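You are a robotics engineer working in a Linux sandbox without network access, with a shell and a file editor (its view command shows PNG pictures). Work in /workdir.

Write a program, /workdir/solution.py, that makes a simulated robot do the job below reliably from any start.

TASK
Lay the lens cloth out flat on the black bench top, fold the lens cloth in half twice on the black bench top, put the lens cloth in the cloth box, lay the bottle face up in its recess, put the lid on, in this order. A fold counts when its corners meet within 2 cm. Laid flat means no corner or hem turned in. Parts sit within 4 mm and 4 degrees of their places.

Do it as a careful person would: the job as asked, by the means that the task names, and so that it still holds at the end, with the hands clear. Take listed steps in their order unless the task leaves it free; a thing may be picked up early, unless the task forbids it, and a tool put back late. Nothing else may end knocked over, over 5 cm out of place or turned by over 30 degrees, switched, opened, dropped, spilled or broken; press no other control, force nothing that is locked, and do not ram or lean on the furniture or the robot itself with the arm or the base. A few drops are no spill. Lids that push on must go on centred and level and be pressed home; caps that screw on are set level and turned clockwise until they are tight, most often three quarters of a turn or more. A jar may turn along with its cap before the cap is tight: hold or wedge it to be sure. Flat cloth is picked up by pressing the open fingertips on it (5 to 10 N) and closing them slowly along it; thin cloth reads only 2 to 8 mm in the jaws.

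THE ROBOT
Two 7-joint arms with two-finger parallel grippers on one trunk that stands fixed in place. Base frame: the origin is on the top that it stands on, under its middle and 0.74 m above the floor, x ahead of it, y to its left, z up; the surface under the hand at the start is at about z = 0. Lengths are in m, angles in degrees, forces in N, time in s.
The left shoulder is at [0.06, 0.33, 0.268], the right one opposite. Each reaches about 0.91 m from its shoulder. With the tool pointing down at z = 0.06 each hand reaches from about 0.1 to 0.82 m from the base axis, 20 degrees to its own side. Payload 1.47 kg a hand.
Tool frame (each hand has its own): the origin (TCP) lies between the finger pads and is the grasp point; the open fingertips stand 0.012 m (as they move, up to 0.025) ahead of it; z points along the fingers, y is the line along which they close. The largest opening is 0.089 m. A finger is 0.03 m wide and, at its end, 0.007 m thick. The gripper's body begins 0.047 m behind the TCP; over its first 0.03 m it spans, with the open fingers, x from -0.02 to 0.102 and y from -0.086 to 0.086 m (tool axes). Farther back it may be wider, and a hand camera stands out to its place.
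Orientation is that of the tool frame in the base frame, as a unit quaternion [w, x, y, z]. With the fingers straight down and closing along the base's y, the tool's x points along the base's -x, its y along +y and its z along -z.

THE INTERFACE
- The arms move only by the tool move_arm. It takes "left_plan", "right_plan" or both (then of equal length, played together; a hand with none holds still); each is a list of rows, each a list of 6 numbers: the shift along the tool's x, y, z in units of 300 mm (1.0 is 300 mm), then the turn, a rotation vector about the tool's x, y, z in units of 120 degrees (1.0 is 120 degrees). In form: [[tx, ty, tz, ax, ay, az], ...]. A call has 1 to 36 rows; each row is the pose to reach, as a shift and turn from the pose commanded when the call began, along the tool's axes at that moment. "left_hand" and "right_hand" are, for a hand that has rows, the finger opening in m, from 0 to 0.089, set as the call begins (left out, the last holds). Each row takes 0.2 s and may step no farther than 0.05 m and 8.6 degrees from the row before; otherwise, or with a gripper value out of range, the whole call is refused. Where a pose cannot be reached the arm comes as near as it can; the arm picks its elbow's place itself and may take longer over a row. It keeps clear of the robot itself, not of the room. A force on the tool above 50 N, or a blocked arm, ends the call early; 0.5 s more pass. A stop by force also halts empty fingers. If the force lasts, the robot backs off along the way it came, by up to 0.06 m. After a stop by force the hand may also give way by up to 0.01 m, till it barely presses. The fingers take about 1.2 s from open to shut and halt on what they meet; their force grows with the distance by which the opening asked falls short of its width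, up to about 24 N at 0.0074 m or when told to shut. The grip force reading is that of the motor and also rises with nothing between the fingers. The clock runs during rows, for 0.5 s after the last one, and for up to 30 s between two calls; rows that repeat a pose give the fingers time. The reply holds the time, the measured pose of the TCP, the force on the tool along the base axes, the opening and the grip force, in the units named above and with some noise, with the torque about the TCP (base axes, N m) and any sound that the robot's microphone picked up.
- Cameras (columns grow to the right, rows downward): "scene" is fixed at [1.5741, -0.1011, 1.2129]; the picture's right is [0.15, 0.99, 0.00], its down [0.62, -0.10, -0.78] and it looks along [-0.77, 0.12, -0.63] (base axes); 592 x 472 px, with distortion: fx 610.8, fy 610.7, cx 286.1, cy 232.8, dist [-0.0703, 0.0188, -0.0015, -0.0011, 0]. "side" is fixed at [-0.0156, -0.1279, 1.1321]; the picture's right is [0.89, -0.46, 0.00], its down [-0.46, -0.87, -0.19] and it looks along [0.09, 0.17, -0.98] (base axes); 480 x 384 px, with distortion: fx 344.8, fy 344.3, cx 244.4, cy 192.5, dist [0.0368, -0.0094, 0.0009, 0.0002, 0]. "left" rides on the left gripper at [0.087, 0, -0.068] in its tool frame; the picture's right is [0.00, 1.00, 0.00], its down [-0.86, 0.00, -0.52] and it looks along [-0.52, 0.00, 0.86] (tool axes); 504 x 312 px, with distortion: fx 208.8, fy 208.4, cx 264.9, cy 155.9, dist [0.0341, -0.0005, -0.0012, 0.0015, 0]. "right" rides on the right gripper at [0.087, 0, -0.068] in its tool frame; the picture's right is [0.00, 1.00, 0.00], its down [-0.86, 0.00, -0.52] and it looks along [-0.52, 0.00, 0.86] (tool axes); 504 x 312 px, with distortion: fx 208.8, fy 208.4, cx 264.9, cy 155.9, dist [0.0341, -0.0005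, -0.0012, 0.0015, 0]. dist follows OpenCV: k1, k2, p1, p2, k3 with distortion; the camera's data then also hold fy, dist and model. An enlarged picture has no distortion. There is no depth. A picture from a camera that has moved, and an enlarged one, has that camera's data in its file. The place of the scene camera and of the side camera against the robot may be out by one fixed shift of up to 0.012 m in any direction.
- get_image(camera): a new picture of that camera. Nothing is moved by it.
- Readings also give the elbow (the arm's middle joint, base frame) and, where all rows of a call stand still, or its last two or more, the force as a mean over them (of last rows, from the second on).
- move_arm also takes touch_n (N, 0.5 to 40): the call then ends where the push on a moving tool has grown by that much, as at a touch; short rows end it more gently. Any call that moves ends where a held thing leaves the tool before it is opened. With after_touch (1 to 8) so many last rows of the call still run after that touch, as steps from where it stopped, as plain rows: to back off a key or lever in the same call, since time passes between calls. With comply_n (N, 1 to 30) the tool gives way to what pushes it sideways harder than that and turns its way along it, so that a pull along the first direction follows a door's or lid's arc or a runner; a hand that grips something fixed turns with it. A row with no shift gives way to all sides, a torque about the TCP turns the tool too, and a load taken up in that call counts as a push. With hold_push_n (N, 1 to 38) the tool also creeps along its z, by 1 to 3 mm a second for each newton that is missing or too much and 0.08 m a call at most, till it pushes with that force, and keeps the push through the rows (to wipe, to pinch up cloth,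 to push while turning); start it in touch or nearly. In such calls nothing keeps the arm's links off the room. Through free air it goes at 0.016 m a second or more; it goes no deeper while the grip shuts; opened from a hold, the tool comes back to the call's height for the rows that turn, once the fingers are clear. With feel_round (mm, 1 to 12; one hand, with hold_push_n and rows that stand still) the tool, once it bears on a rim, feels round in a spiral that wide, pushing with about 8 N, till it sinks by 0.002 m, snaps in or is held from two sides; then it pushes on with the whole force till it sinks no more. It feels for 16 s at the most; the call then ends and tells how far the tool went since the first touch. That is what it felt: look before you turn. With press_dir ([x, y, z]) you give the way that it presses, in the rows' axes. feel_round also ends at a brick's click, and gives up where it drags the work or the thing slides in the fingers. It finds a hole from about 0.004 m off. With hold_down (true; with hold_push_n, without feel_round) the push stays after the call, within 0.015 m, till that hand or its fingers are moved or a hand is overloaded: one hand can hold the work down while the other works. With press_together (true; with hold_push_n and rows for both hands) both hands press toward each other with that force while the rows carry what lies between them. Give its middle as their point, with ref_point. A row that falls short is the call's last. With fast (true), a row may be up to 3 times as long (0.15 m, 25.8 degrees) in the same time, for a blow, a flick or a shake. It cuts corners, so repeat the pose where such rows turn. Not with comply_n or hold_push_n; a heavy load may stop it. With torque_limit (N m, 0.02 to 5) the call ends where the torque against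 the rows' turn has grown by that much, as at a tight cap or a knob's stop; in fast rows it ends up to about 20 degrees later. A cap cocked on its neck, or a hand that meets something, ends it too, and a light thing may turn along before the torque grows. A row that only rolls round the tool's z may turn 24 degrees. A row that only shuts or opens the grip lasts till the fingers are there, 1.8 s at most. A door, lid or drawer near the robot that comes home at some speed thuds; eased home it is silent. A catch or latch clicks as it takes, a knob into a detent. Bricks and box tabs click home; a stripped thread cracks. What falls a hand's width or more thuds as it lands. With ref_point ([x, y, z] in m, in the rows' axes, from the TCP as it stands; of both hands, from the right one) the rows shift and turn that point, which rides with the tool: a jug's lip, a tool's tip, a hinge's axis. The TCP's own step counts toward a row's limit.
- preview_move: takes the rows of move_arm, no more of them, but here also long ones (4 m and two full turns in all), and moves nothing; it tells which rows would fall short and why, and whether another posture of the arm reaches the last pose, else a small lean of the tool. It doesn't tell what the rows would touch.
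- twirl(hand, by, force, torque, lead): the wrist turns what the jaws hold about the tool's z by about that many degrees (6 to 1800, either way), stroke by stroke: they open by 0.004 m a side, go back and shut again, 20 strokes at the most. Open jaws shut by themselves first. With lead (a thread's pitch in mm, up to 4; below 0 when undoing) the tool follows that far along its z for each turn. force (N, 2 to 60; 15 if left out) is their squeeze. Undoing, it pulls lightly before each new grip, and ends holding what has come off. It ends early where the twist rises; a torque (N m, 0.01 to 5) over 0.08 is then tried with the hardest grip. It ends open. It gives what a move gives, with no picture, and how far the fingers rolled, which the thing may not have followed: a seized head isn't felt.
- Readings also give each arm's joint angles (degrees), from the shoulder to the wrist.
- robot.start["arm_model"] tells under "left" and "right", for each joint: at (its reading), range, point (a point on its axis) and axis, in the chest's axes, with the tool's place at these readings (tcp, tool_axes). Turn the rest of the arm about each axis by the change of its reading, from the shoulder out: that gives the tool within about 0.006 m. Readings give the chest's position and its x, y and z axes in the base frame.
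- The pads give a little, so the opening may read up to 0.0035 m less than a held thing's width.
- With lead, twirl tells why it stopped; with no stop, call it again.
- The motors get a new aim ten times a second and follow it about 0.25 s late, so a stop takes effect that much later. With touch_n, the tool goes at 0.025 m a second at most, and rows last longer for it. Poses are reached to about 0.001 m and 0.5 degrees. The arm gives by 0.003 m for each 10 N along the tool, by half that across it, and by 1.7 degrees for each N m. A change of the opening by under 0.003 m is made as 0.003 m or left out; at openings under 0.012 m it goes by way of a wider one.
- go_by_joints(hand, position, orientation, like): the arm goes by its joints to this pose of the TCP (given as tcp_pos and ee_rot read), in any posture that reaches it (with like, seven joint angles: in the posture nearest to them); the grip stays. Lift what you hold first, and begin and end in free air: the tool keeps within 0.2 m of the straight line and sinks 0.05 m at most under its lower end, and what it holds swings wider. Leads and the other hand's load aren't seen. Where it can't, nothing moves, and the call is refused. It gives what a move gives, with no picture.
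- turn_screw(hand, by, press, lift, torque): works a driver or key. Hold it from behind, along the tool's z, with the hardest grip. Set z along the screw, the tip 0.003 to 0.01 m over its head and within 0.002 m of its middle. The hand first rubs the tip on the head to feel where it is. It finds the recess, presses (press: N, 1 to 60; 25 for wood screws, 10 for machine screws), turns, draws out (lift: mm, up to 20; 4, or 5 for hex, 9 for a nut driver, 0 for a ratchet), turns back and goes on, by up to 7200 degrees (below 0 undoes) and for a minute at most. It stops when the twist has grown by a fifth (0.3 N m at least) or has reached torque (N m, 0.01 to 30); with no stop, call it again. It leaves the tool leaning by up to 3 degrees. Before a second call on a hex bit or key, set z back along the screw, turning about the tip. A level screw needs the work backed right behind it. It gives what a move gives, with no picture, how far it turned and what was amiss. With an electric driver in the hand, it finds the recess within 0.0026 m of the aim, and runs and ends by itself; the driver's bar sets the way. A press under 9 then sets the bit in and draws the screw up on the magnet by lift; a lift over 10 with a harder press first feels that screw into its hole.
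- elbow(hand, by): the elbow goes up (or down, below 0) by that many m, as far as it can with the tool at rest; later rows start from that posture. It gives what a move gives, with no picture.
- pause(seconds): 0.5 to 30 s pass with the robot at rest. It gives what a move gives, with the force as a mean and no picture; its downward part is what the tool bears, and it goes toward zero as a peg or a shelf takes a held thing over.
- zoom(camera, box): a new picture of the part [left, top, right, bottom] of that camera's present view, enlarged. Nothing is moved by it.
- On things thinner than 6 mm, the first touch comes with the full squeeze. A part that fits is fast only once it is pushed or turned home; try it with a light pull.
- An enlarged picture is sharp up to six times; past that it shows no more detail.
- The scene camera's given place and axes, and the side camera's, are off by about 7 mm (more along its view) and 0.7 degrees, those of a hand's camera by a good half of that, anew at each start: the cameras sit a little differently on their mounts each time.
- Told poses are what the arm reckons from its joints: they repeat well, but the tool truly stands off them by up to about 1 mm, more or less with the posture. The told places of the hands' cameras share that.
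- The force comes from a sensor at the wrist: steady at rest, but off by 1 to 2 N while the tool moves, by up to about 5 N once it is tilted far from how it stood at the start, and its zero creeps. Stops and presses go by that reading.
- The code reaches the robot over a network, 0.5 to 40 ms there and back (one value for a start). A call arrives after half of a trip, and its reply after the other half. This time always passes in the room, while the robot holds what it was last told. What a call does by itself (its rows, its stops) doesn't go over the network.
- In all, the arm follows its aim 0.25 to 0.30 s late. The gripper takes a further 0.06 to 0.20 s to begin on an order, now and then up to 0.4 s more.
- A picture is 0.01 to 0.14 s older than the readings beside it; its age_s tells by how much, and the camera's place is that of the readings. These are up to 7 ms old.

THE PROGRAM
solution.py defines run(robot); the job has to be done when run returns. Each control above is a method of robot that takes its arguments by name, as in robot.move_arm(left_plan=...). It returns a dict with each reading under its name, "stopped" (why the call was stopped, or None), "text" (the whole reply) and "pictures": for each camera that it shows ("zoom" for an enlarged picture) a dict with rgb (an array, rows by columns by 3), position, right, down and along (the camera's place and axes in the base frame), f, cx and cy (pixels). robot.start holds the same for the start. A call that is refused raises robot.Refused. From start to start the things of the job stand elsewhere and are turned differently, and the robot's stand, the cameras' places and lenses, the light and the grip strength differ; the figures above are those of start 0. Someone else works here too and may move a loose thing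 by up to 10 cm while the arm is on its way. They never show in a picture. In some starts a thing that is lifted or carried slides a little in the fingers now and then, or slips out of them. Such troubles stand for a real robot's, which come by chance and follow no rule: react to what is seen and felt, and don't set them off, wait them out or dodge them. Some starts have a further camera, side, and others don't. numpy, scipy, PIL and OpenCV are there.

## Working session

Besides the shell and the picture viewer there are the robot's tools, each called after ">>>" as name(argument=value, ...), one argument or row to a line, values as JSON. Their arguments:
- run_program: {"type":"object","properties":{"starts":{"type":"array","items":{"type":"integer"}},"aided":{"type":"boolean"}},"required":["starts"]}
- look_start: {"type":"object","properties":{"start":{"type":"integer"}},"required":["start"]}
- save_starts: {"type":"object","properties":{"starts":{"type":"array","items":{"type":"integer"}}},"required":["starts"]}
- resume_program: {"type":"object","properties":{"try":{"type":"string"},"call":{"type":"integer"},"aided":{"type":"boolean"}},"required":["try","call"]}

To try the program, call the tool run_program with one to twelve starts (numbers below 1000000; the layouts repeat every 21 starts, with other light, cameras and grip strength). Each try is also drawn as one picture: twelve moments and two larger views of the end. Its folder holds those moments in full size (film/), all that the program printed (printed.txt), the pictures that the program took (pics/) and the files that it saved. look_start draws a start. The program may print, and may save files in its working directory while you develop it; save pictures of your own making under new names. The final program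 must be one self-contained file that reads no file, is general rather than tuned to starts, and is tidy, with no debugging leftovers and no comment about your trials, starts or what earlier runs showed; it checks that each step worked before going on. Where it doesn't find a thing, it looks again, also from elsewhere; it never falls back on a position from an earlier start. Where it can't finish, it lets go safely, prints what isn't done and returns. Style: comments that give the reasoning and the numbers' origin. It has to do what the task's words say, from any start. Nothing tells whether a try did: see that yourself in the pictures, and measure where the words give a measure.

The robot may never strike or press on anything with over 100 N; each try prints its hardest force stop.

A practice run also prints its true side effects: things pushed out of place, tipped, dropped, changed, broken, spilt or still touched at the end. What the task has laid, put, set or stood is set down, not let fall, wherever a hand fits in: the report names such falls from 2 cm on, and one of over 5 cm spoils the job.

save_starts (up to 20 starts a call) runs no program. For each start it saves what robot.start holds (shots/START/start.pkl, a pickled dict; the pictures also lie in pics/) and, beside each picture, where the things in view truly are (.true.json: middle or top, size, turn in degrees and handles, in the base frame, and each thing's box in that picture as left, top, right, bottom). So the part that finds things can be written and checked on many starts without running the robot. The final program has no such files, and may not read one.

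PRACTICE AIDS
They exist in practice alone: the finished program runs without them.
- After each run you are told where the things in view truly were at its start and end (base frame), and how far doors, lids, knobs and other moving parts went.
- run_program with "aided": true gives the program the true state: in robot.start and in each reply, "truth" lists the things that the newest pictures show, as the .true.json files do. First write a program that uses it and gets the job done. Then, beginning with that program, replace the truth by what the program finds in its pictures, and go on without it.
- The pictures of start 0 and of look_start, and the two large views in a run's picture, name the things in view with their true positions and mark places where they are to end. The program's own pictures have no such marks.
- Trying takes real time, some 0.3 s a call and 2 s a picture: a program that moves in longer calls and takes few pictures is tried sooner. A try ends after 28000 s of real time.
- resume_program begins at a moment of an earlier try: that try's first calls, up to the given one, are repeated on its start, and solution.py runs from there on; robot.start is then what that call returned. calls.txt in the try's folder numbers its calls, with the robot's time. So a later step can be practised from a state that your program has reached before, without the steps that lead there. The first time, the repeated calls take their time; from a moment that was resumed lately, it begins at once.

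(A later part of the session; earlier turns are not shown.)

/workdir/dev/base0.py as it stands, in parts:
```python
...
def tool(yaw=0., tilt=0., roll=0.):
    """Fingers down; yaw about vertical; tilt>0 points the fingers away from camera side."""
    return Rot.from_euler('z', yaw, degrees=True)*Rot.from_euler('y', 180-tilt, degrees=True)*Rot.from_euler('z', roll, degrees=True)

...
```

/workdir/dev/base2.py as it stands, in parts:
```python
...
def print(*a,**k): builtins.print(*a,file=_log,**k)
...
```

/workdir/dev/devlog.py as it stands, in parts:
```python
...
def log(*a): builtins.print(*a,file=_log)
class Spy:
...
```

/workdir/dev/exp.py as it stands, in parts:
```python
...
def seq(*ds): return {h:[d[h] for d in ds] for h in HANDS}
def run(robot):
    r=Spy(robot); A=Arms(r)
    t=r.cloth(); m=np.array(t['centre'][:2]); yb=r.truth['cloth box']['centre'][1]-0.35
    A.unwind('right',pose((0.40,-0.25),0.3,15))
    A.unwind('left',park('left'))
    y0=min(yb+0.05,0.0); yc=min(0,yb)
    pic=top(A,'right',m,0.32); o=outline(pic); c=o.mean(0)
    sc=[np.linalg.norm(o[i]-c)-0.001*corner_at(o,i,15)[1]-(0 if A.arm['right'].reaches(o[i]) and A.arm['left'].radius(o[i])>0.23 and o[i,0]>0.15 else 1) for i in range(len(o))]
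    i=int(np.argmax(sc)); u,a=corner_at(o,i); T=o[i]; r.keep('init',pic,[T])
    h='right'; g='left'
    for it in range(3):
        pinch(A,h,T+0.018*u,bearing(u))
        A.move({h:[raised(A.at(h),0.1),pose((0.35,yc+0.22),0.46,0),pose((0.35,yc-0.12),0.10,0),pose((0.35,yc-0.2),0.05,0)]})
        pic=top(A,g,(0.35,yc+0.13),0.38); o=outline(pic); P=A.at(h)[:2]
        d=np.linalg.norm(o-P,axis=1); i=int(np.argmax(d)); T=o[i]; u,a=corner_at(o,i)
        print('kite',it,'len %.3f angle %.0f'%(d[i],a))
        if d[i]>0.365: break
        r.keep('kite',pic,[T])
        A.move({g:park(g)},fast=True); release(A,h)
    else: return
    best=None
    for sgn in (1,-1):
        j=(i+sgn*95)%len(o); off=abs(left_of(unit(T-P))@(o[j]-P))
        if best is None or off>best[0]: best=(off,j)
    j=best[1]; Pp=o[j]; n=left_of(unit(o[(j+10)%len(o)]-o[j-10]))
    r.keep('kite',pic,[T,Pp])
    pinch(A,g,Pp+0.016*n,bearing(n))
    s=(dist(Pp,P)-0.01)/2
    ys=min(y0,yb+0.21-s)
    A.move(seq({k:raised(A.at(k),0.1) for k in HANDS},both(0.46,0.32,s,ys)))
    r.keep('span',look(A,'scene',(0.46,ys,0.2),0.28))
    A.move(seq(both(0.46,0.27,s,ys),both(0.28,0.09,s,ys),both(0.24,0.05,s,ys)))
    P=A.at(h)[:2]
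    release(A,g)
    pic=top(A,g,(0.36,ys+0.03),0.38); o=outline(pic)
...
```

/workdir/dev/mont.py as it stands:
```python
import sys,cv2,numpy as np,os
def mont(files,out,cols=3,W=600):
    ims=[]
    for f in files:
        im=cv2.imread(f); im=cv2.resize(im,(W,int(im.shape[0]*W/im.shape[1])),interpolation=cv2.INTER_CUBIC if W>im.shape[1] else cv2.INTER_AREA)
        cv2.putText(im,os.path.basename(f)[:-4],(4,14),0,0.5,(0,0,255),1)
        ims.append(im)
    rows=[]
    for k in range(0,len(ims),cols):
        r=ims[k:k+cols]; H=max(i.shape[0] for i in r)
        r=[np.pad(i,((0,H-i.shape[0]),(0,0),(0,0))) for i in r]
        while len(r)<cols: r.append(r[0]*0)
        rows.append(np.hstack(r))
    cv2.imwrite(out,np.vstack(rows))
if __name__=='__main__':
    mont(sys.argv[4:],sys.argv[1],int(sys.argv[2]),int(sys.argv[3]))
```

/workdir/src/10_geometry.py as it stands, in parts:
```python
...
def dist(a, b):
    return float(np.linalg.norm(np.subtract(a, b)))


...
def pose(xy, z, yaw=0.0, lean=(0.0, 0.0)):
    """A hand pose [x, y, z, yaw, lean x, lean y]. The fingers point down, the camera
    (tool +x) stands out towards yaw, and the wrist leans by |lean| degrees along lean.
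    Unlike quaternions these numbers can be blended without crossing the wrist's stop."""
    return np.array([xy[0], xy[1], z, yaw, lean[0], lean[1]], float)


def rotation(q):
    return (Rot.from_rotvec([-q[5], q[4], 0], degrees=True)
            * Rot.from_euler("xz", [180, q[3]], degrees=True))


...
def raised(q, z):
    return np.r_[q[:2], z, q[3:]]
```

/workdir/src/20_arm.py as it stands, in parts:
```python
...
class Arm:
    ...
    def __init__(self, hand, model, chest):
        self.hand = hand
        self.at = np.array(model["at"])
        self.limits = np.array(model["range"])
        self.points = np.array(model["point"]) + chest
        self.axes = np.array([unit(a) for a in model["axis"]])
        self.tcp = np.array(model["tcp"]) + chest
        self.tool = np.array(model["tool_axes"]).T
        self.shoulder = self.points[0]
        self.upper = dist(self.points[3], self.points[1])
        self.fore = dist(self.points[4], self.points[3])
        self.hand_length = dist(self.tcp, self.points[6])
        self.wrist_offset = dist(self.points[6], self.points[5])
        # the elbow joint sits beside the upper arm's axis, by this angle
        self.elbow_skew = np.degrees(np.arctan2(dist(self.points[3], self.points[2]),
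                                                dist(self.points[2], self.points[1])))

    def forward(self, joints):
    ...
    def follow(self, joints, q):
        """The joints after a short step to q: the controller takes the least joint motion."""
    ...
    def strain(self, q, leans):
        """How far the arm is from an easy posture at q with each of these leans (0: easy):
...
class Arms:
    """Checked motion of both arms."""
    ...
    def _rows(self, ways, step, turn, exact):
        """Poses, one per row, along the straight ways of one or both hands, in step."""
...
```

View /workdir/tmp/m.png

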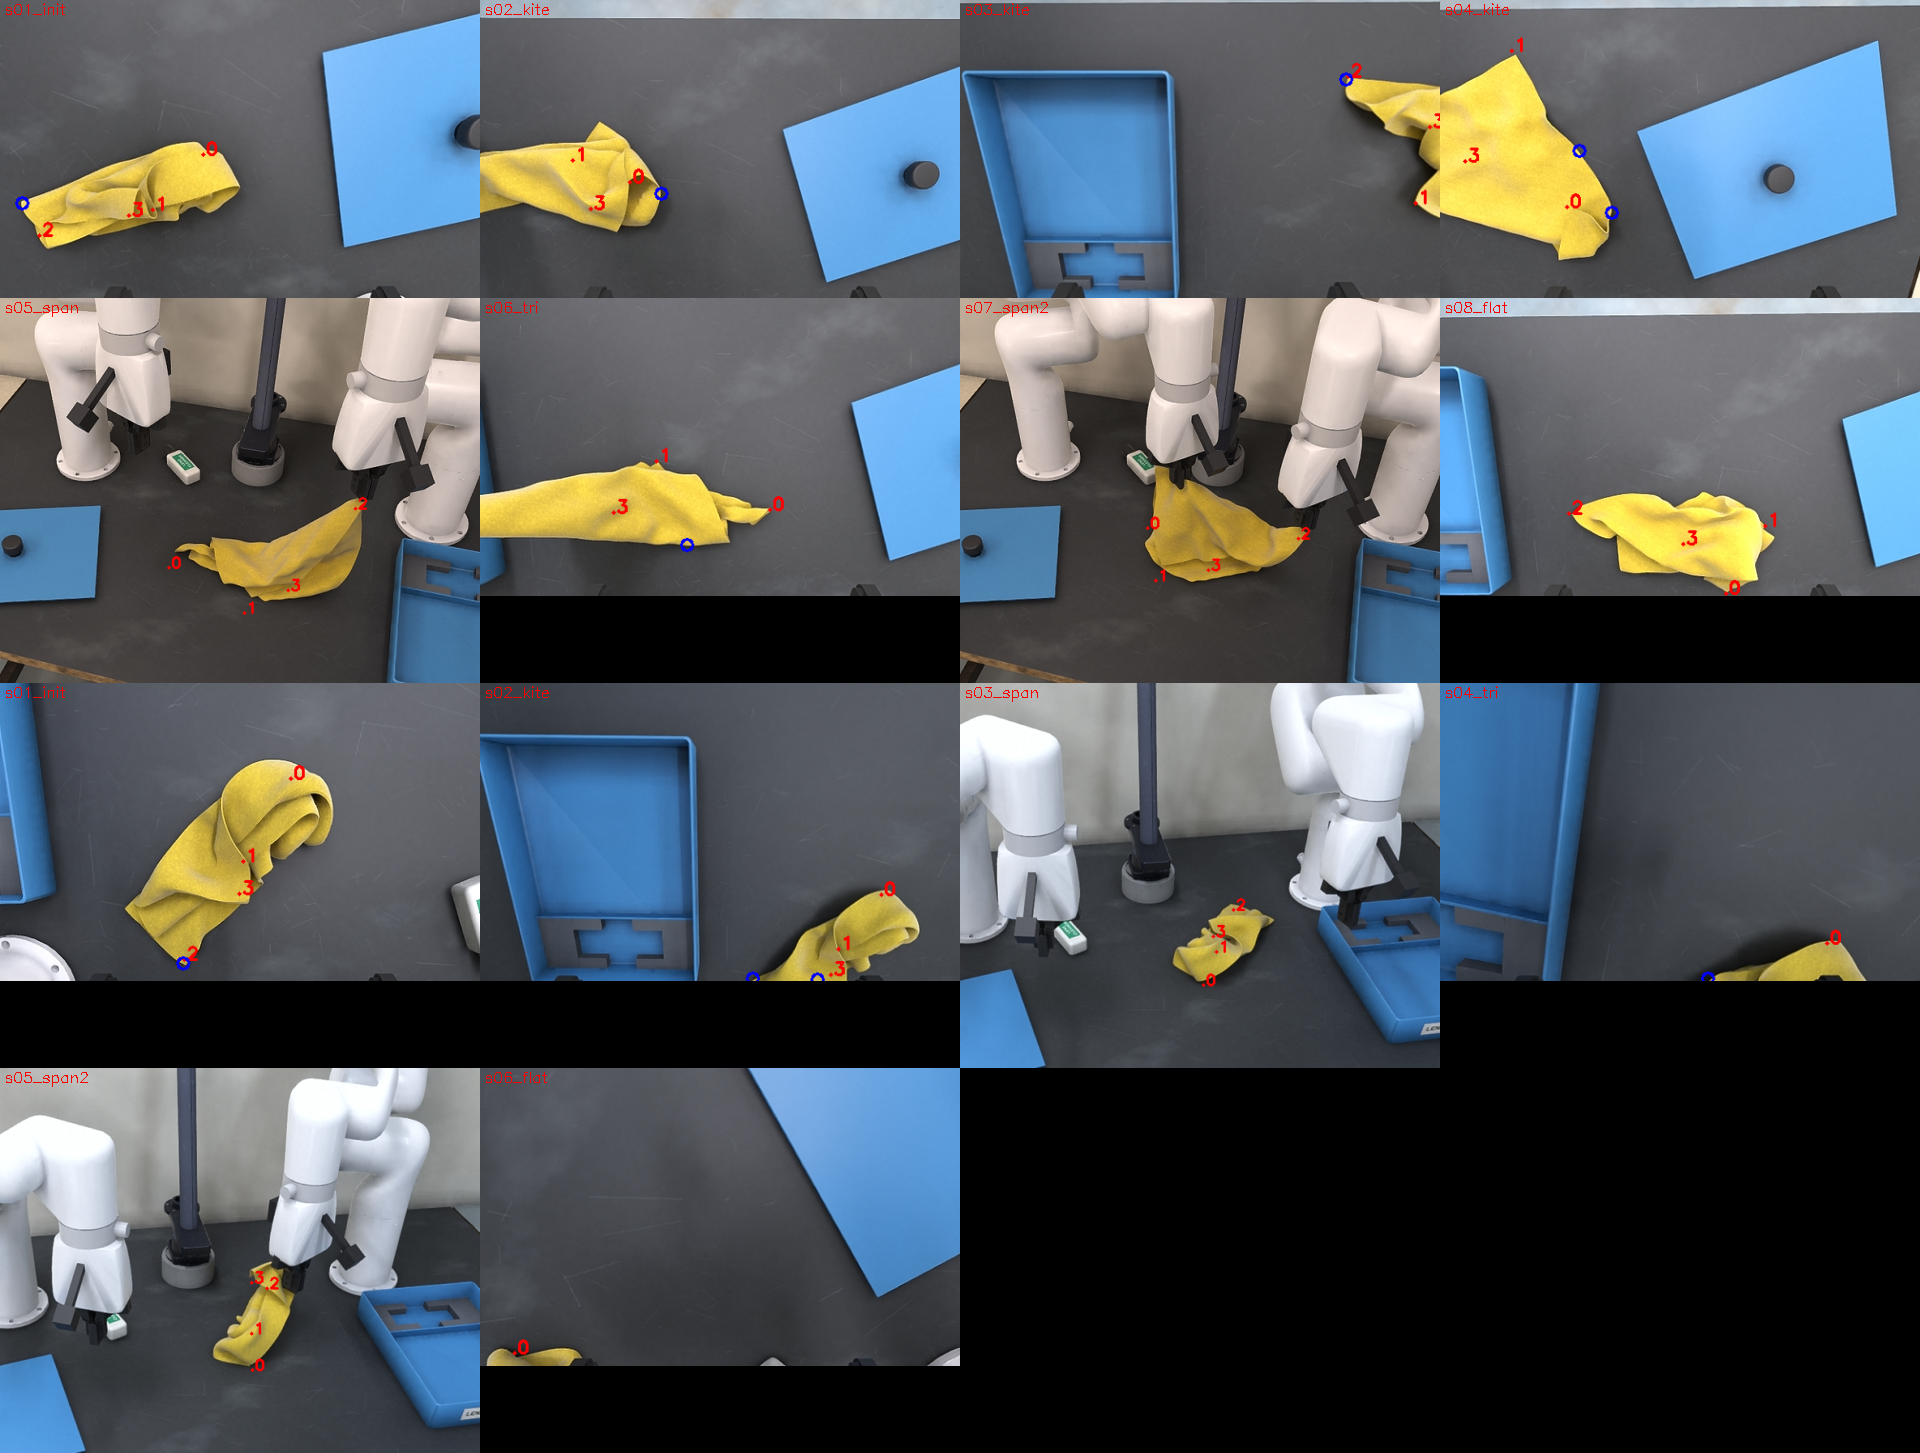

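```bash
cd /workdir && cat > dev/t1.py <<'EOF'
exec(open('src/10_geometry.py').read()); exec(open('src/20_arm.py').read())
import pickle
np.set_printoptions(precision=3,suppress=True,linewidth=200)
st=pickle.load(open('shots/19/start.pkl','rb'))
class R: start=st
A=Arms(R)
arm=A.arm['right']
j=np.array([57, 22, 13, 125, -9, 33, 13.])
q0=pose((0.221,0.129),0.029,64.3)
for _ in range(3): j=arm.follow(j,q0)
A.now=dict(st); x,y,z,w=rotation(q0).as_quat(); A.now['right_tcp_pos']=q0[:3]; A.now['right_ee_rot']=[w,x,y,z]; A.now['right_joint angles']=j
A.now['left_joint angles']=[-12, -24, -1, 132, 0, 72, -14]
yc=0
rows=A._rows({'right':np.array([raised(q0,0.1),pose((0.35,yc+0.22),0.46,0),pose((0.35,yc-0.12),0.10,0),pose((0.35,yc-0.2),0.05,0)])},0.045,7.5,False)
for q in rows['right']:
    j=arm.follow(j,q); print(q,j.round(),arm.strain(q,q[None,4:]), arm.forward(j)[0]-q[:3])
EOF
python3 dev/t1.py
```

```text
[ 0.221  0.129  0.065 64.3   -0.     0.   ] [ 56.  18.  15. 124.  -7.  39.  11.] [0.] [-0. -0. -0.]
[ 0.221  0.129  0.1   64.3    0.     0.   ] [ 56.  14.  15. 123.  -5.  44.  10.] [0.] [-0. -0. -0.]
[ 0.235  0.139  0.14  57.156  0.     0.   ] [ 56.  12.  15. 118.  -4.  51.  15.] [0.] [-0. -0. -0.]
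[ 0.25   0.149  0.18  50.011  0.     0.   ] [ 56.  12.  14. 111.  -3.  58.  21.] [0.] [-0. -0. -0.]
[ 0.264  0.159  0.22  42.867  0.     0.   ] [ 56.  12.  13. 104.  -3.  65.  27.] [0.] [-0. -0. -0.]
[ 0.278  0.169  0.26  35.722  0.     0.   ] [56. 14. 12. 95. -3. 72. 33.] [0.] [-0. -0. -0.]
[ 0.293  0.18   0.3   28.578  0.     0.   ] [57. 17. 11. 84. -3. 79. 39.] [0.] [-0. -0. -0.]
[ 0.307  0.19   0.34  21.433  0.     0.   ] [57. 21. 10. 71. -4. 88. 45.] [0.] [-0. -0. -0.]
[ 0.321  0.2    0.38  14.289  0.     0.   ] [59. 29.  9. 53. -4. 99. 51.] [0.] [-0. -0. -0.]
[0.336 0.21  0.42  7.144 0.    0.   ] [ 63.  53.   6.   3.  -6. 123.  56.] [0.] [-0.013 -0.016 -0.013]
[0.35 0.22 0.46 0.   0.   0.  ] [ 37. -76.  12. 240.  10.  17.  72.] [0.] [-0.262 -0.644 -0.618]
[0.35  0.192 0.43  0.    0.    0.   ] [-17.  28.  36.  71.  -3.  71.  58.] [0.] [ 0.344 -0.38  -0.081]
[0.35  0.163 0.4   0.    0.    0.   ] [ -6.  48. 110.  68. -44.  86.  96.] [0.] [ 0.035 -0.007  0.12 ]
[0.35  0.135 0.37  0.    0.    0.   ] [  8.  46.  94.  70. -49. 106.  85.] [0.] [-0. -0.  0.]
[0.35  0.107 0.34  0.    0.    0.   ] [ -4.  47.  99.  84. -48. 101.  87.] [0.] [-0. -0. -0.]
[0.35  0.078 0.31  0.    0.    0.   ] [-14.  49. 103.  95. -48.  96.  88.] [0.] [-0. -0. -0.]
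[0.35 0.05 0.28 0.   0.   0.  ] [-22.  52. 105. 104. -50.  93.  89.] [0.] [-0. -0. -0.]
[0.35  0.022 0.25  0.    0.    0.   ] [-29.  55. 107. 113. -52.  90.  90.] [0.] [-0. -0. -0.]
[ 0.35  -0.007  0.22   0.     0.     0.   ] [-35.  58. 108. 120. -54.  87.  90.] [0.] [-0. -0. -0.]
[ 0.35  -0.035  0.19   0.     0.     0.   ] [-41.  61. 107. 127. -57.  85.  89.] [0.] [-0. -0. -0.]
[ 0.35  -0.063  0.16   0.     0.     0.   ] [-47.  64. 106. 133. -60.  83.  89.] [0.] [-0. -0.  0.]
[ 0.35  -0.092  0.13   0.     0.     0.   ] [-52.  67. 104. 139. -64.  81.  87.] [0.] [-0. -0.  0.]
[ 0.35 -0.12  0.1   0.    0.    0.  ] [-58.  69. 101. 144. -69.  79.  86.] [0.] [-0. -0.  0.]
[ 0.35  -0.147  0.083  0.     0.     0.   ] [-64.  70.  99. 147. -72.  78.  83.] [0.] [-0. -0.  0.]
[ 0.35  -0.173  0.067  0.     0.     0.   ] [-69.  72.  97. 150. -75.  78.  80.] [0.] [-0. -0.  0.]
[ 0.35 -0.2   0.05  0.    0.    0.  ] [-75.  73.  95. 153. -78.  77.  77.] [0.] [-0. -0.  0.]
```

```bash
cd /workdir && python3 - <<'EOF'
s=open('src/20_arm.py').read()
s=s.replace("""        self.hand_length = dist(self.tcp, self.points[6])
        self.wrist_offset = dist(self.points[6], self.points[5])
""","""        self.hand_length = (self.tcp - self.points[5]) @ self.tool[:, 2]
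        self.wrist_offset = dist(self.tcp - self.hand_length * self.tool[:, 2], self.points[5])
""")
open('src/20_arm.py','w').write(s)
EOF
python3 dev/t1.py | head -16; cat runs/009_start20/log.txt | tail -12
```

```text
[ 0.221  0.129  0.065 64.3   -0.     0.   ] [ 56.  18.  15. 124.  -7.  39.  11.] [0.] [-0. -0. -0.]
[ 0.221  0.129  0.1   64.3    0.     0.   ] [ 56.  14.  15. 123.  -5.  44.  10.] [0.] [-0. -0. -0.]
[ 0.235  0.139  0.14  57.156  0.     0.   ] [ 56.  12.  15. 118.  -4.  51.  15.] [0.] [-0. -0. -0.]
[ 0.25   0.149  0.18  50.011  0.     0.   ] [ 56.  12.  14. 111.  -3.  58.  21.] [0.] [-0. -0. -0.]
[ 0.264  0.159  0.22  42.867  0.     0.   ] [ 56.  12.  13. 104.  -3.  65.  27.] [0.] [-0. -0. -0.]
[ 0.278  0.169  0.26  35.722  0.     0.   ] [56. 14. 12. 95. -3. 72. 33.] [0.] [-0. -0. -0.]
[ 0.293  0.18   0.3   28.578  0.     0.   ] [57. 17. 11. 84. -3. 79. 39.] [0.] [-0. -0. -0.]
[ 0.307  0.19   0.34  21.433  0.     0.   ] [57. 21. 10. 71. -4. 88. 45.] [0.] [-0. -0. -0.]
[ 0.321  0.2    0.38  14.289 -0.221 -0.449] [59. 28.  9. 54. -4. 98. 51.] [0.] [-0. -0. -0.]
[ 0.329  0.205  0.4   10.717 -2.042 -4.01 ] [59. 27.  8. 54. -4. 95. 54.] [0.] [-0. -0. -0.]
[ 0.336  0.21   0.42   7.144 -3.862 -7.572] [58. 26.  8. 53. -4. 93. 57.] [0.] [-0. -0. -0.]
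[  0.343   0.215   0.44    3.572  -5.892 -11.307] [58. 24.  7. 53. -3. 90. 60.] [0.] [-0. -0. -0.]
[  0.35    0.22    0.46    0.     -7.923 -15.041] [58. 23.  7. 53. -3. 87. 64.] [0.] [-0. -0. -0.]
[  0.35    0.206   0.445   0.     -6.025 -11.236] [58. 23.  6. 54. -3. 90. 63.] [0.] [-0. -0. -0.]
[ 0.35   0.192  0.43   0.    -4.127 -7.431] [57. 24.  6. 54. -3. 94. 62.] [0.] [-0. -0. -0.]
[ 0.35   0.177  0.415  0.    -2.063 -3.716] [57. 25.  6. 54. -3. 97. 62.] [0.] [-0. -0. -0.]
   keep s01_init
[#5 9s real 9] move_arm {'right_plan': 3, 'fast': True, 'right_hand': 0.036}
     right [ 0.232 -0.014  0.101 -4.242  0.331 -0.356] F [0.2, 0.3, 0.1] w 0.0364 0.1 j [24, -10, 37, 149, 11, 39, 56]
[#6 10s real 12] move_arm {'right_plan': 2}
     right [ 0.235 -0.013  0.028 -4.7   -0.096  0.463] F [-0.3, 0.1, 5.8] w 0.0364 0.7 j [20, 5, 38, 151, -9, 24, 73]
[#7 11s real 15] move_arm {'right_plan': 3, 'hold_push_n': 7, 'right_hand': 0.036}
     right [ 0.235 -0.013  0.028 -4.7   -0.215  0.353] F [-0.5, -0.3, 6.9] w 0.0367 1.0 j [20, 5, 38, 151, -9, 24, 73]
[#8 13s real 21] move_arm {'right_plan': 1, 'hold_push_n': 7, 'right_hand': 0.0}
     right [ 0.235 -0.014  0.028 -4.815 -0.329  0.358] F [-1.1, -1.3, 7.8] w 0.0 22.5 j [20, 5, 38, 151, -9, 24, 73]
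[#9 14s real 23] move_arm {'right_plan': 26}
     right [ 0.241 -0.011  0.119 -4.7   -0.329  0.358] F [-0.1, 0.0, 0.1] w 0.0 22.7 j [21, -12, 39, 147, 11, 43, 56]
   !! ['stopped in row 3 (right hand): the held thing left the tool; the commanded pose is now the measured one']
```

```bash
cd /workdir && python3 - <<'EOF'
s=open('dev/exp.py').read()
s=s.replace("def run(robot):\n    r=Spy(robot); A=Arms(r)","def run(robot):\n    try: main(robot)\n    except Exception as e:\n        import traceback; log(traceback.format_exc()); print('EXC',repr(e)[:100])\ndef main(robot):\n    r=Spy(robot); A=Arms(r)")
s=s.replace("T+0.018*u","T+0.024*u").replace("Pp+0.016*n","Pp+0.018*n").replace("w=0.036","w=0.04")
open('dev/exp.py','w').write(s)
EOF
cat src/10_geometry.py src/20_arm.py dev/devlog.py dev/vis0.py dev/exp.py > solution.py
```

```text
(no output)
```

>>> run_program(
  starts=[19,2,5,14,1,20],
  aided=true,
)

```text
start 19: the program ran to its end; ended at 66 s after 34 calls; force stops 0; side effects: none; picture: runs/010_start19/film.png
truly, at the start (base frame, m): lens cloth middle [0.311, 0.031, 0.017], its own corners [[0.355, -0.031, 0.001], [0.276, 0.034, 0.003], [0.219, 0.134, 0.001], [0.371, 0.099, 0.001]], 22% lying open; black bench top top [0.165, 0.03, 0.0], turned 90.0 degrees; cloth box top [0.343, 0.38, 0.004], turned 90.0 degrees; cleaner bottle middle [0.076, -0.133, 0.014], turned -148.0 degrees; box lid middle [0.282, -0.42, 0.019], turned 90.0 degrees; cloth box middle [0.305, 0.38, 0.025], turned 90.0 degrees
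truly, at the end (base frame, m): lens cloth middle [0.36, -0.017, 0.01], its own corners [[0.334, -0.218, 0.021], [0.311, 0.083, 0.01], [0.281, 0.123, 0.004], [0.327, 0.06, 0.012]], 30% lying open; black bench top top [0.165, 0.03, 0.0], turned 90.0 degrees; cloth box top [0.343, 0.38, 0.004], turned 90.0 degrees; cleaner bottle middle [0.076, -0.133, 0.014], turned -148.0 degrees; box lid middle [0.282, -0.42, 0.019], turned 90.0 degrees; cloth box middle [0.305, 0.38, 0.025], turned 90.0 degrees
kite 0 len 0.307 angle 64
kite 1 len 0.311 angle 54
kite 2 len 0.330 angle 73

start 2: the program ran to its end; ended at 8 s after 4 calls; force stops 0; side effects: none; picture: runs/010_start2/film.png
truly, at the start (base frame, m): lens cloth middle [0.244, 0.02, 0.02], its own corners [[0.269, -0.047, 0.001], [0.246, 0.034, 0.001], [0.214, 0.162, 0.001], [0.307, 0.046, 0.001]], 20% lying open; black bench top top [0.165, 0.03, 0.0], turned 90.0 degrees; cloth box top [0.343, 0.38, 0.004], turned 90.0 degrees; cleaner bottle middle [0.023, -0.206, 0.014], turned -93.0 degrees; box lid middle [0.331, -0.409, 0.019], turned 87.0 degrees; cloth box middle [0.305, 0.38, 0.025], turned 90.0 degrees
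truly, at the end (base frame, m): lens cloth middle [0.244, 0.02, 0.02], its own corners [[0.269, -0.047, 0.001], [0.246, 0.034, 0.001], [0.214, 0.162, 0.001], [0.307, 0.046, 0.001]], 20% lying open; black bench top top [0.165, 0.03, 0.0], turned 90.0 degrees; cloth box top [0.343, 0.38, 0.004], turned 90.0 degrees; cleaner bottle middle [0.023, -0.206, 0.014], turned -93.0 degrees; box lid middle [0.331, -0.409, 0.019], turned 87.0 degrees; cloth box middle [0.305, 0.38, 0.025], turned 90.0 degrees
EXC Trouble('the right arm would meet the wall')

start 5: the program ran to its end; ended at 76 s after 37 calls; force stops 0; side effects: none; picture: runs/010_start5/film.png
truly, at the start (base frame, m): lens cloth middle [0.212, 0.088, 0.022], its own corners [[0.271, 0.034, 0.001], [0.192, 0.08, 0.001], [0.086, 0.146, 0.001], [0.159, 0.085, 0.005]], 20% lying open; black bench top top [0.165, 0.03, 0.0], turned 90.0 degrees; cloth box top [0.343, 0.38, 0.004], turned 90.0 degrees; cleaner bottle middle [0.127, -0.17, 0.014], turned -157.0 degrees; box lid middle [0.344, -0.381, 0.019], turned -168.0 degrees; cloth box middle [0.305, 0.38, 0.025], turned 90.0 degrees
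truly, at the end (base frame, m): lens cloth middle [0.428, 0.192, 0.013], its own corners [[0.484, 0.246, 0.003], [0.393, 0.11, 0.003], [0.267, 0.117, 0.004], [0.439, 0.213, 0.006]], 33% lying open; black bench top top [0.165, 0.03, 0.0], turned 90.0 degrees; cloth box top [0.343, 0.38, 0.004], turned 90.0 degrees; cleaner bottle middle [0.127, -0.17, 0.014], turned -157.0 degrees; box lid middle [0.344, -0.381, 0.019], turned -168.0 degrees; cloth box middle [0.305, 0.38, 0.025], turned 90.0 degrees
kite 0 len 0.361 angle 92
kite 1 len 0.367 angle 108
tri len 0.489 angle 142
EXC Trouble('stopped in row 16 (left hand): the held thing left the tool; the commanded pose is now the

start 14: the program ran to its end; ended at 65 s after 34 calls; force stops 0; side effects: none; picture: runs/010_start14/film.png
truly, at the start (base frame, m): lens cloth middle [0.254, 0.035, 0.023], its own corners [[0.308, -0.017, 0.001], [0.246, 0.016, 0.001], [0.186, 0.137, 0.002], [0.216, 0.011, 0.029]], 19% lying open; black bench top top [0.165, 0.03, 0.0], turned 90.0 degrees; cloth box top [0.343, 0.38, 0.004], turned 90.0 degrees; cleaner bottle middle [0.072, -0.174, 0.014], turned -77.0 degrees; box lid middle [0.343, -0.341, 0.019], turned -178.0 degrees; cloth box middle [0.305, 0.38, 0.025], turned 90.0 degrees
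truly, at the end (base frame, m): lens cloth middle [0.329, -0.02, 0.011], its own corners [[0.351, -0.194, 0.033], [0.292, 0.083, 0.045], [0.297, 0.031, 0.001], [0.408, -0.011, 0.002]], 31% lying open; black bench top top [0.165, 0.03, 0.0], turned 90.0 degrees; cloth box top [0.343, 0.38, 0.004], turned 90.0 degrees; cleaner bottle middle [0.072, -0.174, 0.014], turned -77.0 degrees; box lid middle [0.343, -0.35, 0.019], turned -178.0 degrees; cloth box middle [0.305, 0.38, 0.025], turned 90.0 degrees
kite 0 len 0.288 angle 120
kite 1 len 0.324 angle 101
kite 2 len 0.320 angle 93

start 1: the program ran to its end; ended at 9 s after 4 calls; force stops 0; side effects: none; picture: runs/010_start1/film.png
truly, at the start (base frame, m): lens cloth middle [0.234, -0.017, 0.021], its own corners [[0.276, -0.08, 0.001], [0.208, -0.026, 0.001], [0.163, 0.104, 0.001], [0.221, -0.018, 0.063]], 18% lying open; black bench top top [0.165, 0.03, 0.0], turned 90.0 degrees; cloth box top [0.343, 0.38, 0.004], turned 90.0 degrees; cleaner bottle middle [0.036, -0.148, 0.014], turned -133.0 degrees; box lid middle [0.333, -0.354, 0.019], turned -161.0 degrees; cloth box middle [0.305, 0.38, 0.025], turned 90.0 degrees
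truly, at the end (base frame, m): lens cloth middle [0.234, -0.017, 0.021], its own corners [[0.276, -0.08, 0.001], [0.208, -0.026, 0.001], [0.163, 0.104, 0.001], [0.221, -0.018, 0.063]], 18% lying open; black bench top top [0.165, 0.03, 0.0], turned 90.0 degrees; cloth box top [0.343, 0.38, 0.004], turned 90.0 degrees; cleaner bottle middle [0.036, -0.148, 0.014], turned -133.0 degrees; box lid middle [0.333, -0.354, 0.019], turned -161.0 degrees; cloth box middle [0.305, 0.38, 0.025], turned 90.0 degrees
EXC Trouble('the right arm would meet the wall')

start 20: the program ran to its end; ended at 21 s after 11 calls; force stops 0; side effects: lens cloth is still touched; picture: runs/010_start20/film.png
truly, at the start (base frame, m): lens cloth middle [0.278, -0.141, 0.02], its own corners [[0.316, -0.208, 0.001], [0.248, -0.148, 0.001], [0.176, -0.042, 0.001], [0.246, -0.15, 0.035]], 19% lying open; black bench top top [0.165, -0.17, 0.0], turned 90.0 degrees; cloth box top [0.343, 0.18, 0.004], turned 90.0 degrees; cleaner bottle middle [0.051, -0.566, 0.014], turned 157.0 degrees; box lid middle [0.331, -0.604, 0.019], turned 110.0 degrees; cloth box middle [0.305, 0.18, 0.025], turned 90.0 degrees
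truly, at the end (base frame, m): lens cloth middle [0.398, -0.253, 0.017], its own corners [[0.384, -0.153, 0.001], [0.394, -0.095, 0.001], [0.296, -0.356, 0.003], [0.41, -0.374, 0.001]], 30% lying open; black bench top top [0.165, -0.17, 0.0], turned 90.0 degrees; cloth box top [0.343, 0.18, 0.004], turned 90.0 degrees; cleaner bottle middle [0.051, -0.566, 0.014], turned 157.0 degrees; box lid middle [0.331, -0.604, 0.019], turned 110.0 degrees; yellow lead plug middle [0.253, 0.564, 0.006], turned 90.0 degrees; cloth box middle [0.305, 0.18, 0.025], turned 90.0 degrees
EXC Trouble('the left arm would meet the wall')
```

```bash
cd /workdir && python3 dev/mont.py tmp/m.png 4 480 runs/010_start19/s0*.png runs/010_start14/s0*.png runs/010_start5/s0*.png; tail -22 runs/010_start2/log.txt | cut -c1-220
```

```text
     right [ 0.4   -0.251  0.3   14.818 -0.356  0.069] F [0.2, -0.1, 0.3] w 0.0887 0.1 j [11, -25, 1, 129, 0, 75, -2]
[#2 7s real 8] go_by_joints {}
     left [ 0.4    0.42   0.28   0.     0.115 -0.   ] F [0.0, -0.2, 0.1] w 0.0887 0.0 j [-13, -24, -1, 132, 0, 72, -14]
[#3 8s real 9] elbow {'by': 0.1}
     left [ 0.4    0.42   0.28  -0.115 -0.    -0.   ] F [0.0, -0.3, 0.0] w 0.0887 0.1 j [-13, -24, -1, 132, 0, 72, -14]
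   !! ['left hand out of reach, approached as far as the arm can: row 1']
[#4 8s real 10] elbow {'by': 0.1}
     right [ 0.4   -0.25   0.3   14.932 -0.242  0.084] F [-0.1, -0.2, 0.1] w 0.0887 0.1 j [11, -25, 1, 129, 0, 75, -2]
   !! ['right hand out of reach, approached as far as the arm can: row 1']
Traceback (most recent call last):
  File "solution.py", line 396, in run
    try: main(robot)
         ~~~~^^^^^^^
  File "solution.py", line 405, in main
    pic=top(A,'right',m,0.32); o=outline(pic); c=o.mean(0)
  File "solution.py", line 381, in top
    A.move({h:viewpose(A,h,c,H),**also},fast=True)
    ~~~~~~^^^^^^^^^^^^^^^^^^^^^^^^^^^^^^^^^^^^^^^^
  File "solution.py", line 250, in move
    raise Trouble(why)
<run_path>.Trouble: the right arm would meet the wall
```

View /workdir/tmp/m.png

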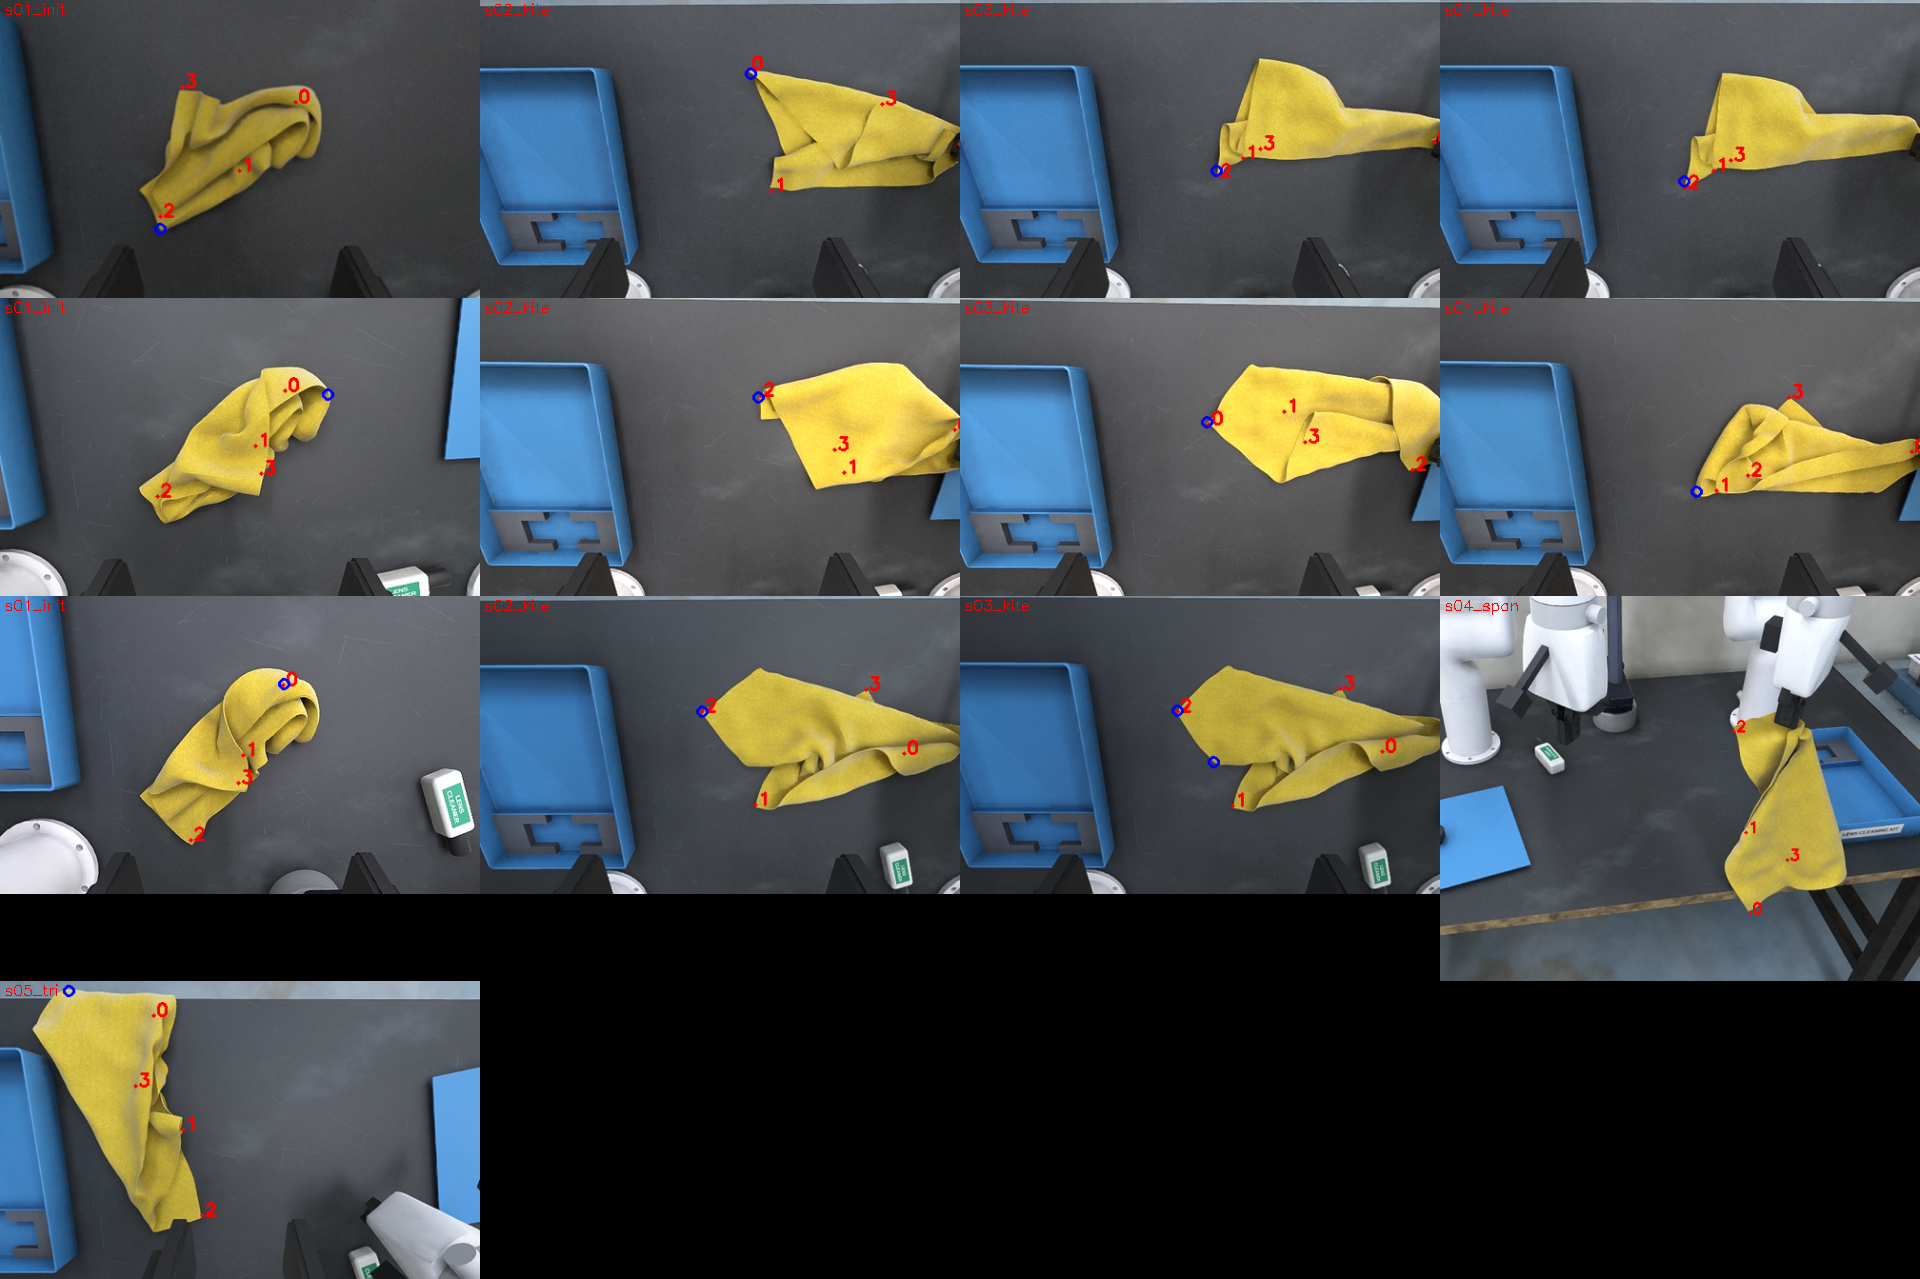

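```bash
cd /workdir && sed -n 1,200p runs/010_start5/log.txt | cut -c1-200 | head -64
```

```text
   cloth [[0.271, 0.034, 0.001], [0.192, 0.08, 0.001], [0.086, 0.146, 0.001], [0.159, 0.085, 0.005]] 0.2 top 0.063
[#1 4s real 4] go_by_joints {}
     right [ 0.4   -0.25   0.3   14.818  0.03  -0.227] F [0.4, 0.1, 0.5] w 0.0888 0.0 j [12, -25, 0, 129, 0, 75, -2]
[#2 6s real 7] go_by_joints {}
     left [0.4   0.42  0.28  0.115 0.114 0.115] F [-0.2, 0.2, -0.3] w 0.0888 0.1 j [-13, -24, -1, 131, 0, 72, -14]
[#3 8s real 9] move_arm {'right_plan': 5, 'fast': True}
     right [  0.151   0.087   0.225  -0.116 -19.225   0.825] F [0.4, 0.5, 0.3] w 0.0888 0.0 j [12, -25, 67, 128, 5, 58, 75]
[#4 8s real 9] zoom {'camera': 'right', 'box': [70, 0, 460, 210]}
   cloth [[0.271, 0.034, 0.001], [0.192, 0.08, 0.001], [0.086, 0.146, 0.001], [0.159, 0.085, 0.005]] 0.2 top 0.063
   keep s01_init
[#5 10s real 11] move_arm {'right_plan': 4, 'fast': True, 'right_hand': 0.04}
     right [ 0.295  0.029  0.1   71.288 -0.146 -0.386] F [0.0, 0.1, 0.2] w 0.04 0.0 j [12, 4, 44, 136, -5, 40, -10]
[#6 11s real 15] move_arm {'right_plan': 2}
     right [ 0.295  0.026  0.028 71.195  0.2   -0.28 ] F [-0.2, -0.5, 5.7] w 0.04 0.4 j [17, 17, 37, 137, -20, 29, 0]
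[#7 12s real 18] move_arm {'right_plan': 3, 'hold_push_n': 7, 'right_hand': 0.04}
     right [ 0.295  0.026  0.027 71.195  0.334 -0.466] F [-0.9, -1.2, 7.7] w 0.0405 0.8 j [17, 17, 37, 137, -20, 29, 0]
[#8 14s real 24] move_arm {'right_plan': 1, 'hold_push_n': 7, 'right_hand': 0.0}
     right [ 0.295  0.027  0.027 71.288  0.241 -0.532] F [0.3, 0.2, 7.0] w 0.002 21.6 j [17, 17, 37, 137, -20, 29, 0]
[#9 21s real 47] move_arm {'right_plan': 31}
     right [ 0.349 -0.202  0.049 -0.115 -0.114  0.344] F [0.0, 0.0, 0.0] w 0.002 21.3 j [7, -7, 17, 160, 4, 27, 21]
[#10 23s real 54] move_arm {'left_plan': 3, 'fast': True}
     left [ 0.353  0.13   0.301 -0.344 -7.11  -0.208] F [0.1, -0.1, -0.4] w 0.0888 0.1 j [0, -34, 28, 133, 13, 71, 21]
[#11 23s real 55] zoom {'camera': 'left', 'box': [70, 0, 460, 210]}
   cloth [[0.329, -0.136, 0.001], [0.251, 0.078, 0.012], [0.389, 0.156, 0.001], [0.416, -0.062, 0.001]] 0.41 top 0.037
   keep s02_kite
[#12 25s real 60] move_arm {'left_plan': 3, 'fast': True}
     left [ 0.397  0.418  0.28   0.229 -0.115  0.229] F [0.0, -0.1, -0.2] w 0.0888 0.0 j [-11, -25, -2, 132, 0, 72, -13]
[#13 26s real 62] move_arm {'right_plan': 1, 'right_hand': 0.04}
     right [ 0.349 -0.202  0.048 -0.115 -0.114  0.344] F [0.2, 0.3, 0.2] w 0.0396 0.1 j [7, -7, 17, 160, 4, 27, 21]
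[#14 27s real 64] move_arm {'right_plan': 1, 'fast': True}
     right [ 0.348 -0.202  0.129 -0.115 -0.344  0.23 ] F [-0.1, -0.1, -0.3] w 0.0396 0.0 j [7, -22, 17, 156, 8, 45, 17]
[#15 28s real 65] move_arm {'right_plan': 4, 'fast': True, 'right_hand': 0.04}
     right [  0.386   0.133   0.099 -11.364   0.593   0.171] F [0.8, -0.1, 0.0] w 0.04 0.0 j [27, 30, 31, 102, -19, 52, 78]
[#16 29s real 66] move_arm {'right_plan': 2}
     right [  0.384   0.135   0.026 -11.25    0.011   0.114] F [0.0, 0.0, 0.0] w 0.04 0.0 j [30, 37, 27, 104, -23, 43, 81]
[#17 30s real 69] move_arm {'right_plan': 3, 'hold_push_n': 7, 'right_hand': 0.04}
     right [  0.385   0.135   0.025 -11.25   -0.114   0.011] F [-1.0, -0.6, 7.2] w 0.04 1.0 j [31, 37, 27, 104, -23, 43, 82]
[#18 36s real 80] move_arm {'right_plan': 1, 'hold_push_n': 7, 'right_hand': 0.0}
     right [  0.385   0.135   0.026 -11.364  -0.73   -0.388] F [0.0, -0.5, 7.6] w 0.0008 2.3 j [31, 37, 26, 104, -24, 42, 82]
[#19 42s real 86] move_arm {'right_plan': 28}
     right [ 0.35  -0.202  0.048  0.115  0.687  0.344] F [0.0, 0.0, -0.1] w 0.0 0.1 j [6, -6, 18, 159, 4, 28, 20]
[#20 44s real 91] move_arm {'left_plan': 3, 'fast': True}
     left [ 0.354  0.132  0.301  0.23  -6.767 -0.014] F [-0.3, -0.1, -0.3] w 0.0888 0.0 j [1, -33, 27, 133, 12, 71, 22]
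[#21 44s real 91] zoom {'camera': 'left', 'box': [70, 0, 460, 210]}
   cloth [[0.332, -0.134, 0.001], [0.246, 0.08, 0.006], [0.388, 0.164, 0.001], [0.417, -0.054, 0.001]] 0.42 top 0.037
   keep s03_kite
[#22 46s real 95] move_arm {'left_plan': 6, 'fast': True, 'left_hand': 0.04}
     left [   0.332    0.104    0.099 -118.976   -0.058    0.099] F [-0.3, 0.1, -0.8] w 0.04 0.0 j [24, -9, 15, 151, 4, 38, -82]
[#23 47s real 97] move_arm {'left_plan': 2}
     left [   0.333    0.103    0.026 -118.976   -0.058    0.099] F [0.3, 0.2, -0.1] w 0.04 0.0 j [23, 3, 15, 152, -2, 23, -77]
[#24 48s real 100] move_arm {'left_plan': 3, 'hold_push_n': 7, 'left_hand': 0.04}
     left [   0.334    0.102    0.025 -119.075   -0.587    0.32 ] F [0.1, -0.2, 5.3] w 0.0405 0.6 j [23, 4, 15, 153, -3, 22, -76]
[#25 54s real 117] move_arm {'left_plan': 1, 'hold_push_n': 7, 'left_hand': 0.0}
     left [   0.335    0.102    0.028 -118.819   -0.511   -0.036] F [-0.1, 0.4, 8.5] w 0.006 9.7 j [23, 3, 15, 152, -3, 23, -76]
[#26 59s real 134] move_arm {'left_plan': 24, 'right_plan': 24}
     left [ 0.46   0.153  0.315 44.773  0.449 -0.187] F [0.0, -0.3, -0.8] w 0.0032 3.5 j [0, -8, 21, 110, 3, 77, 66]
     right [  0.46   -0.154   0.319 -44.667  -0.087  -0.212] F [0.0, 0.1, 0.1] w 0.0 0.0 j [0, -9, 22, 111, 3, 77, 65]
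[#27 59s real 135] zoom {'camera': 'scene', 'box': [196, 105, 519, 428]}
   cloth [[0.531, 0.13, -0.037], [0.483, 0.116, 0.109], [0.422, 0.093, 0.265], [0.468, 0.214, 0.011]] 0.15 top 0.305
   keep s04_span
[#28 62s real 145] move_arm {'left_plan': 10, 'right_plan': 10}
     left [ 0.239  0.15   0.051 45.284 -0.106 -0.044] F [0.1, 0.3, -0.1] w 0.0032 2.9 j [18, -23, 33, 171, 24, 31, 73]
     right [  0.241  -0.152   0.05  -45.178  -0.018   0.256] F [0.0, -0.4, 0.1] w 0.0 0.1 j [18, -23, 33, 171, 24, 31, 73]
[#29 64s real 148] move_arm {'left_plan': 1, 'left_hand': 0.04}
```

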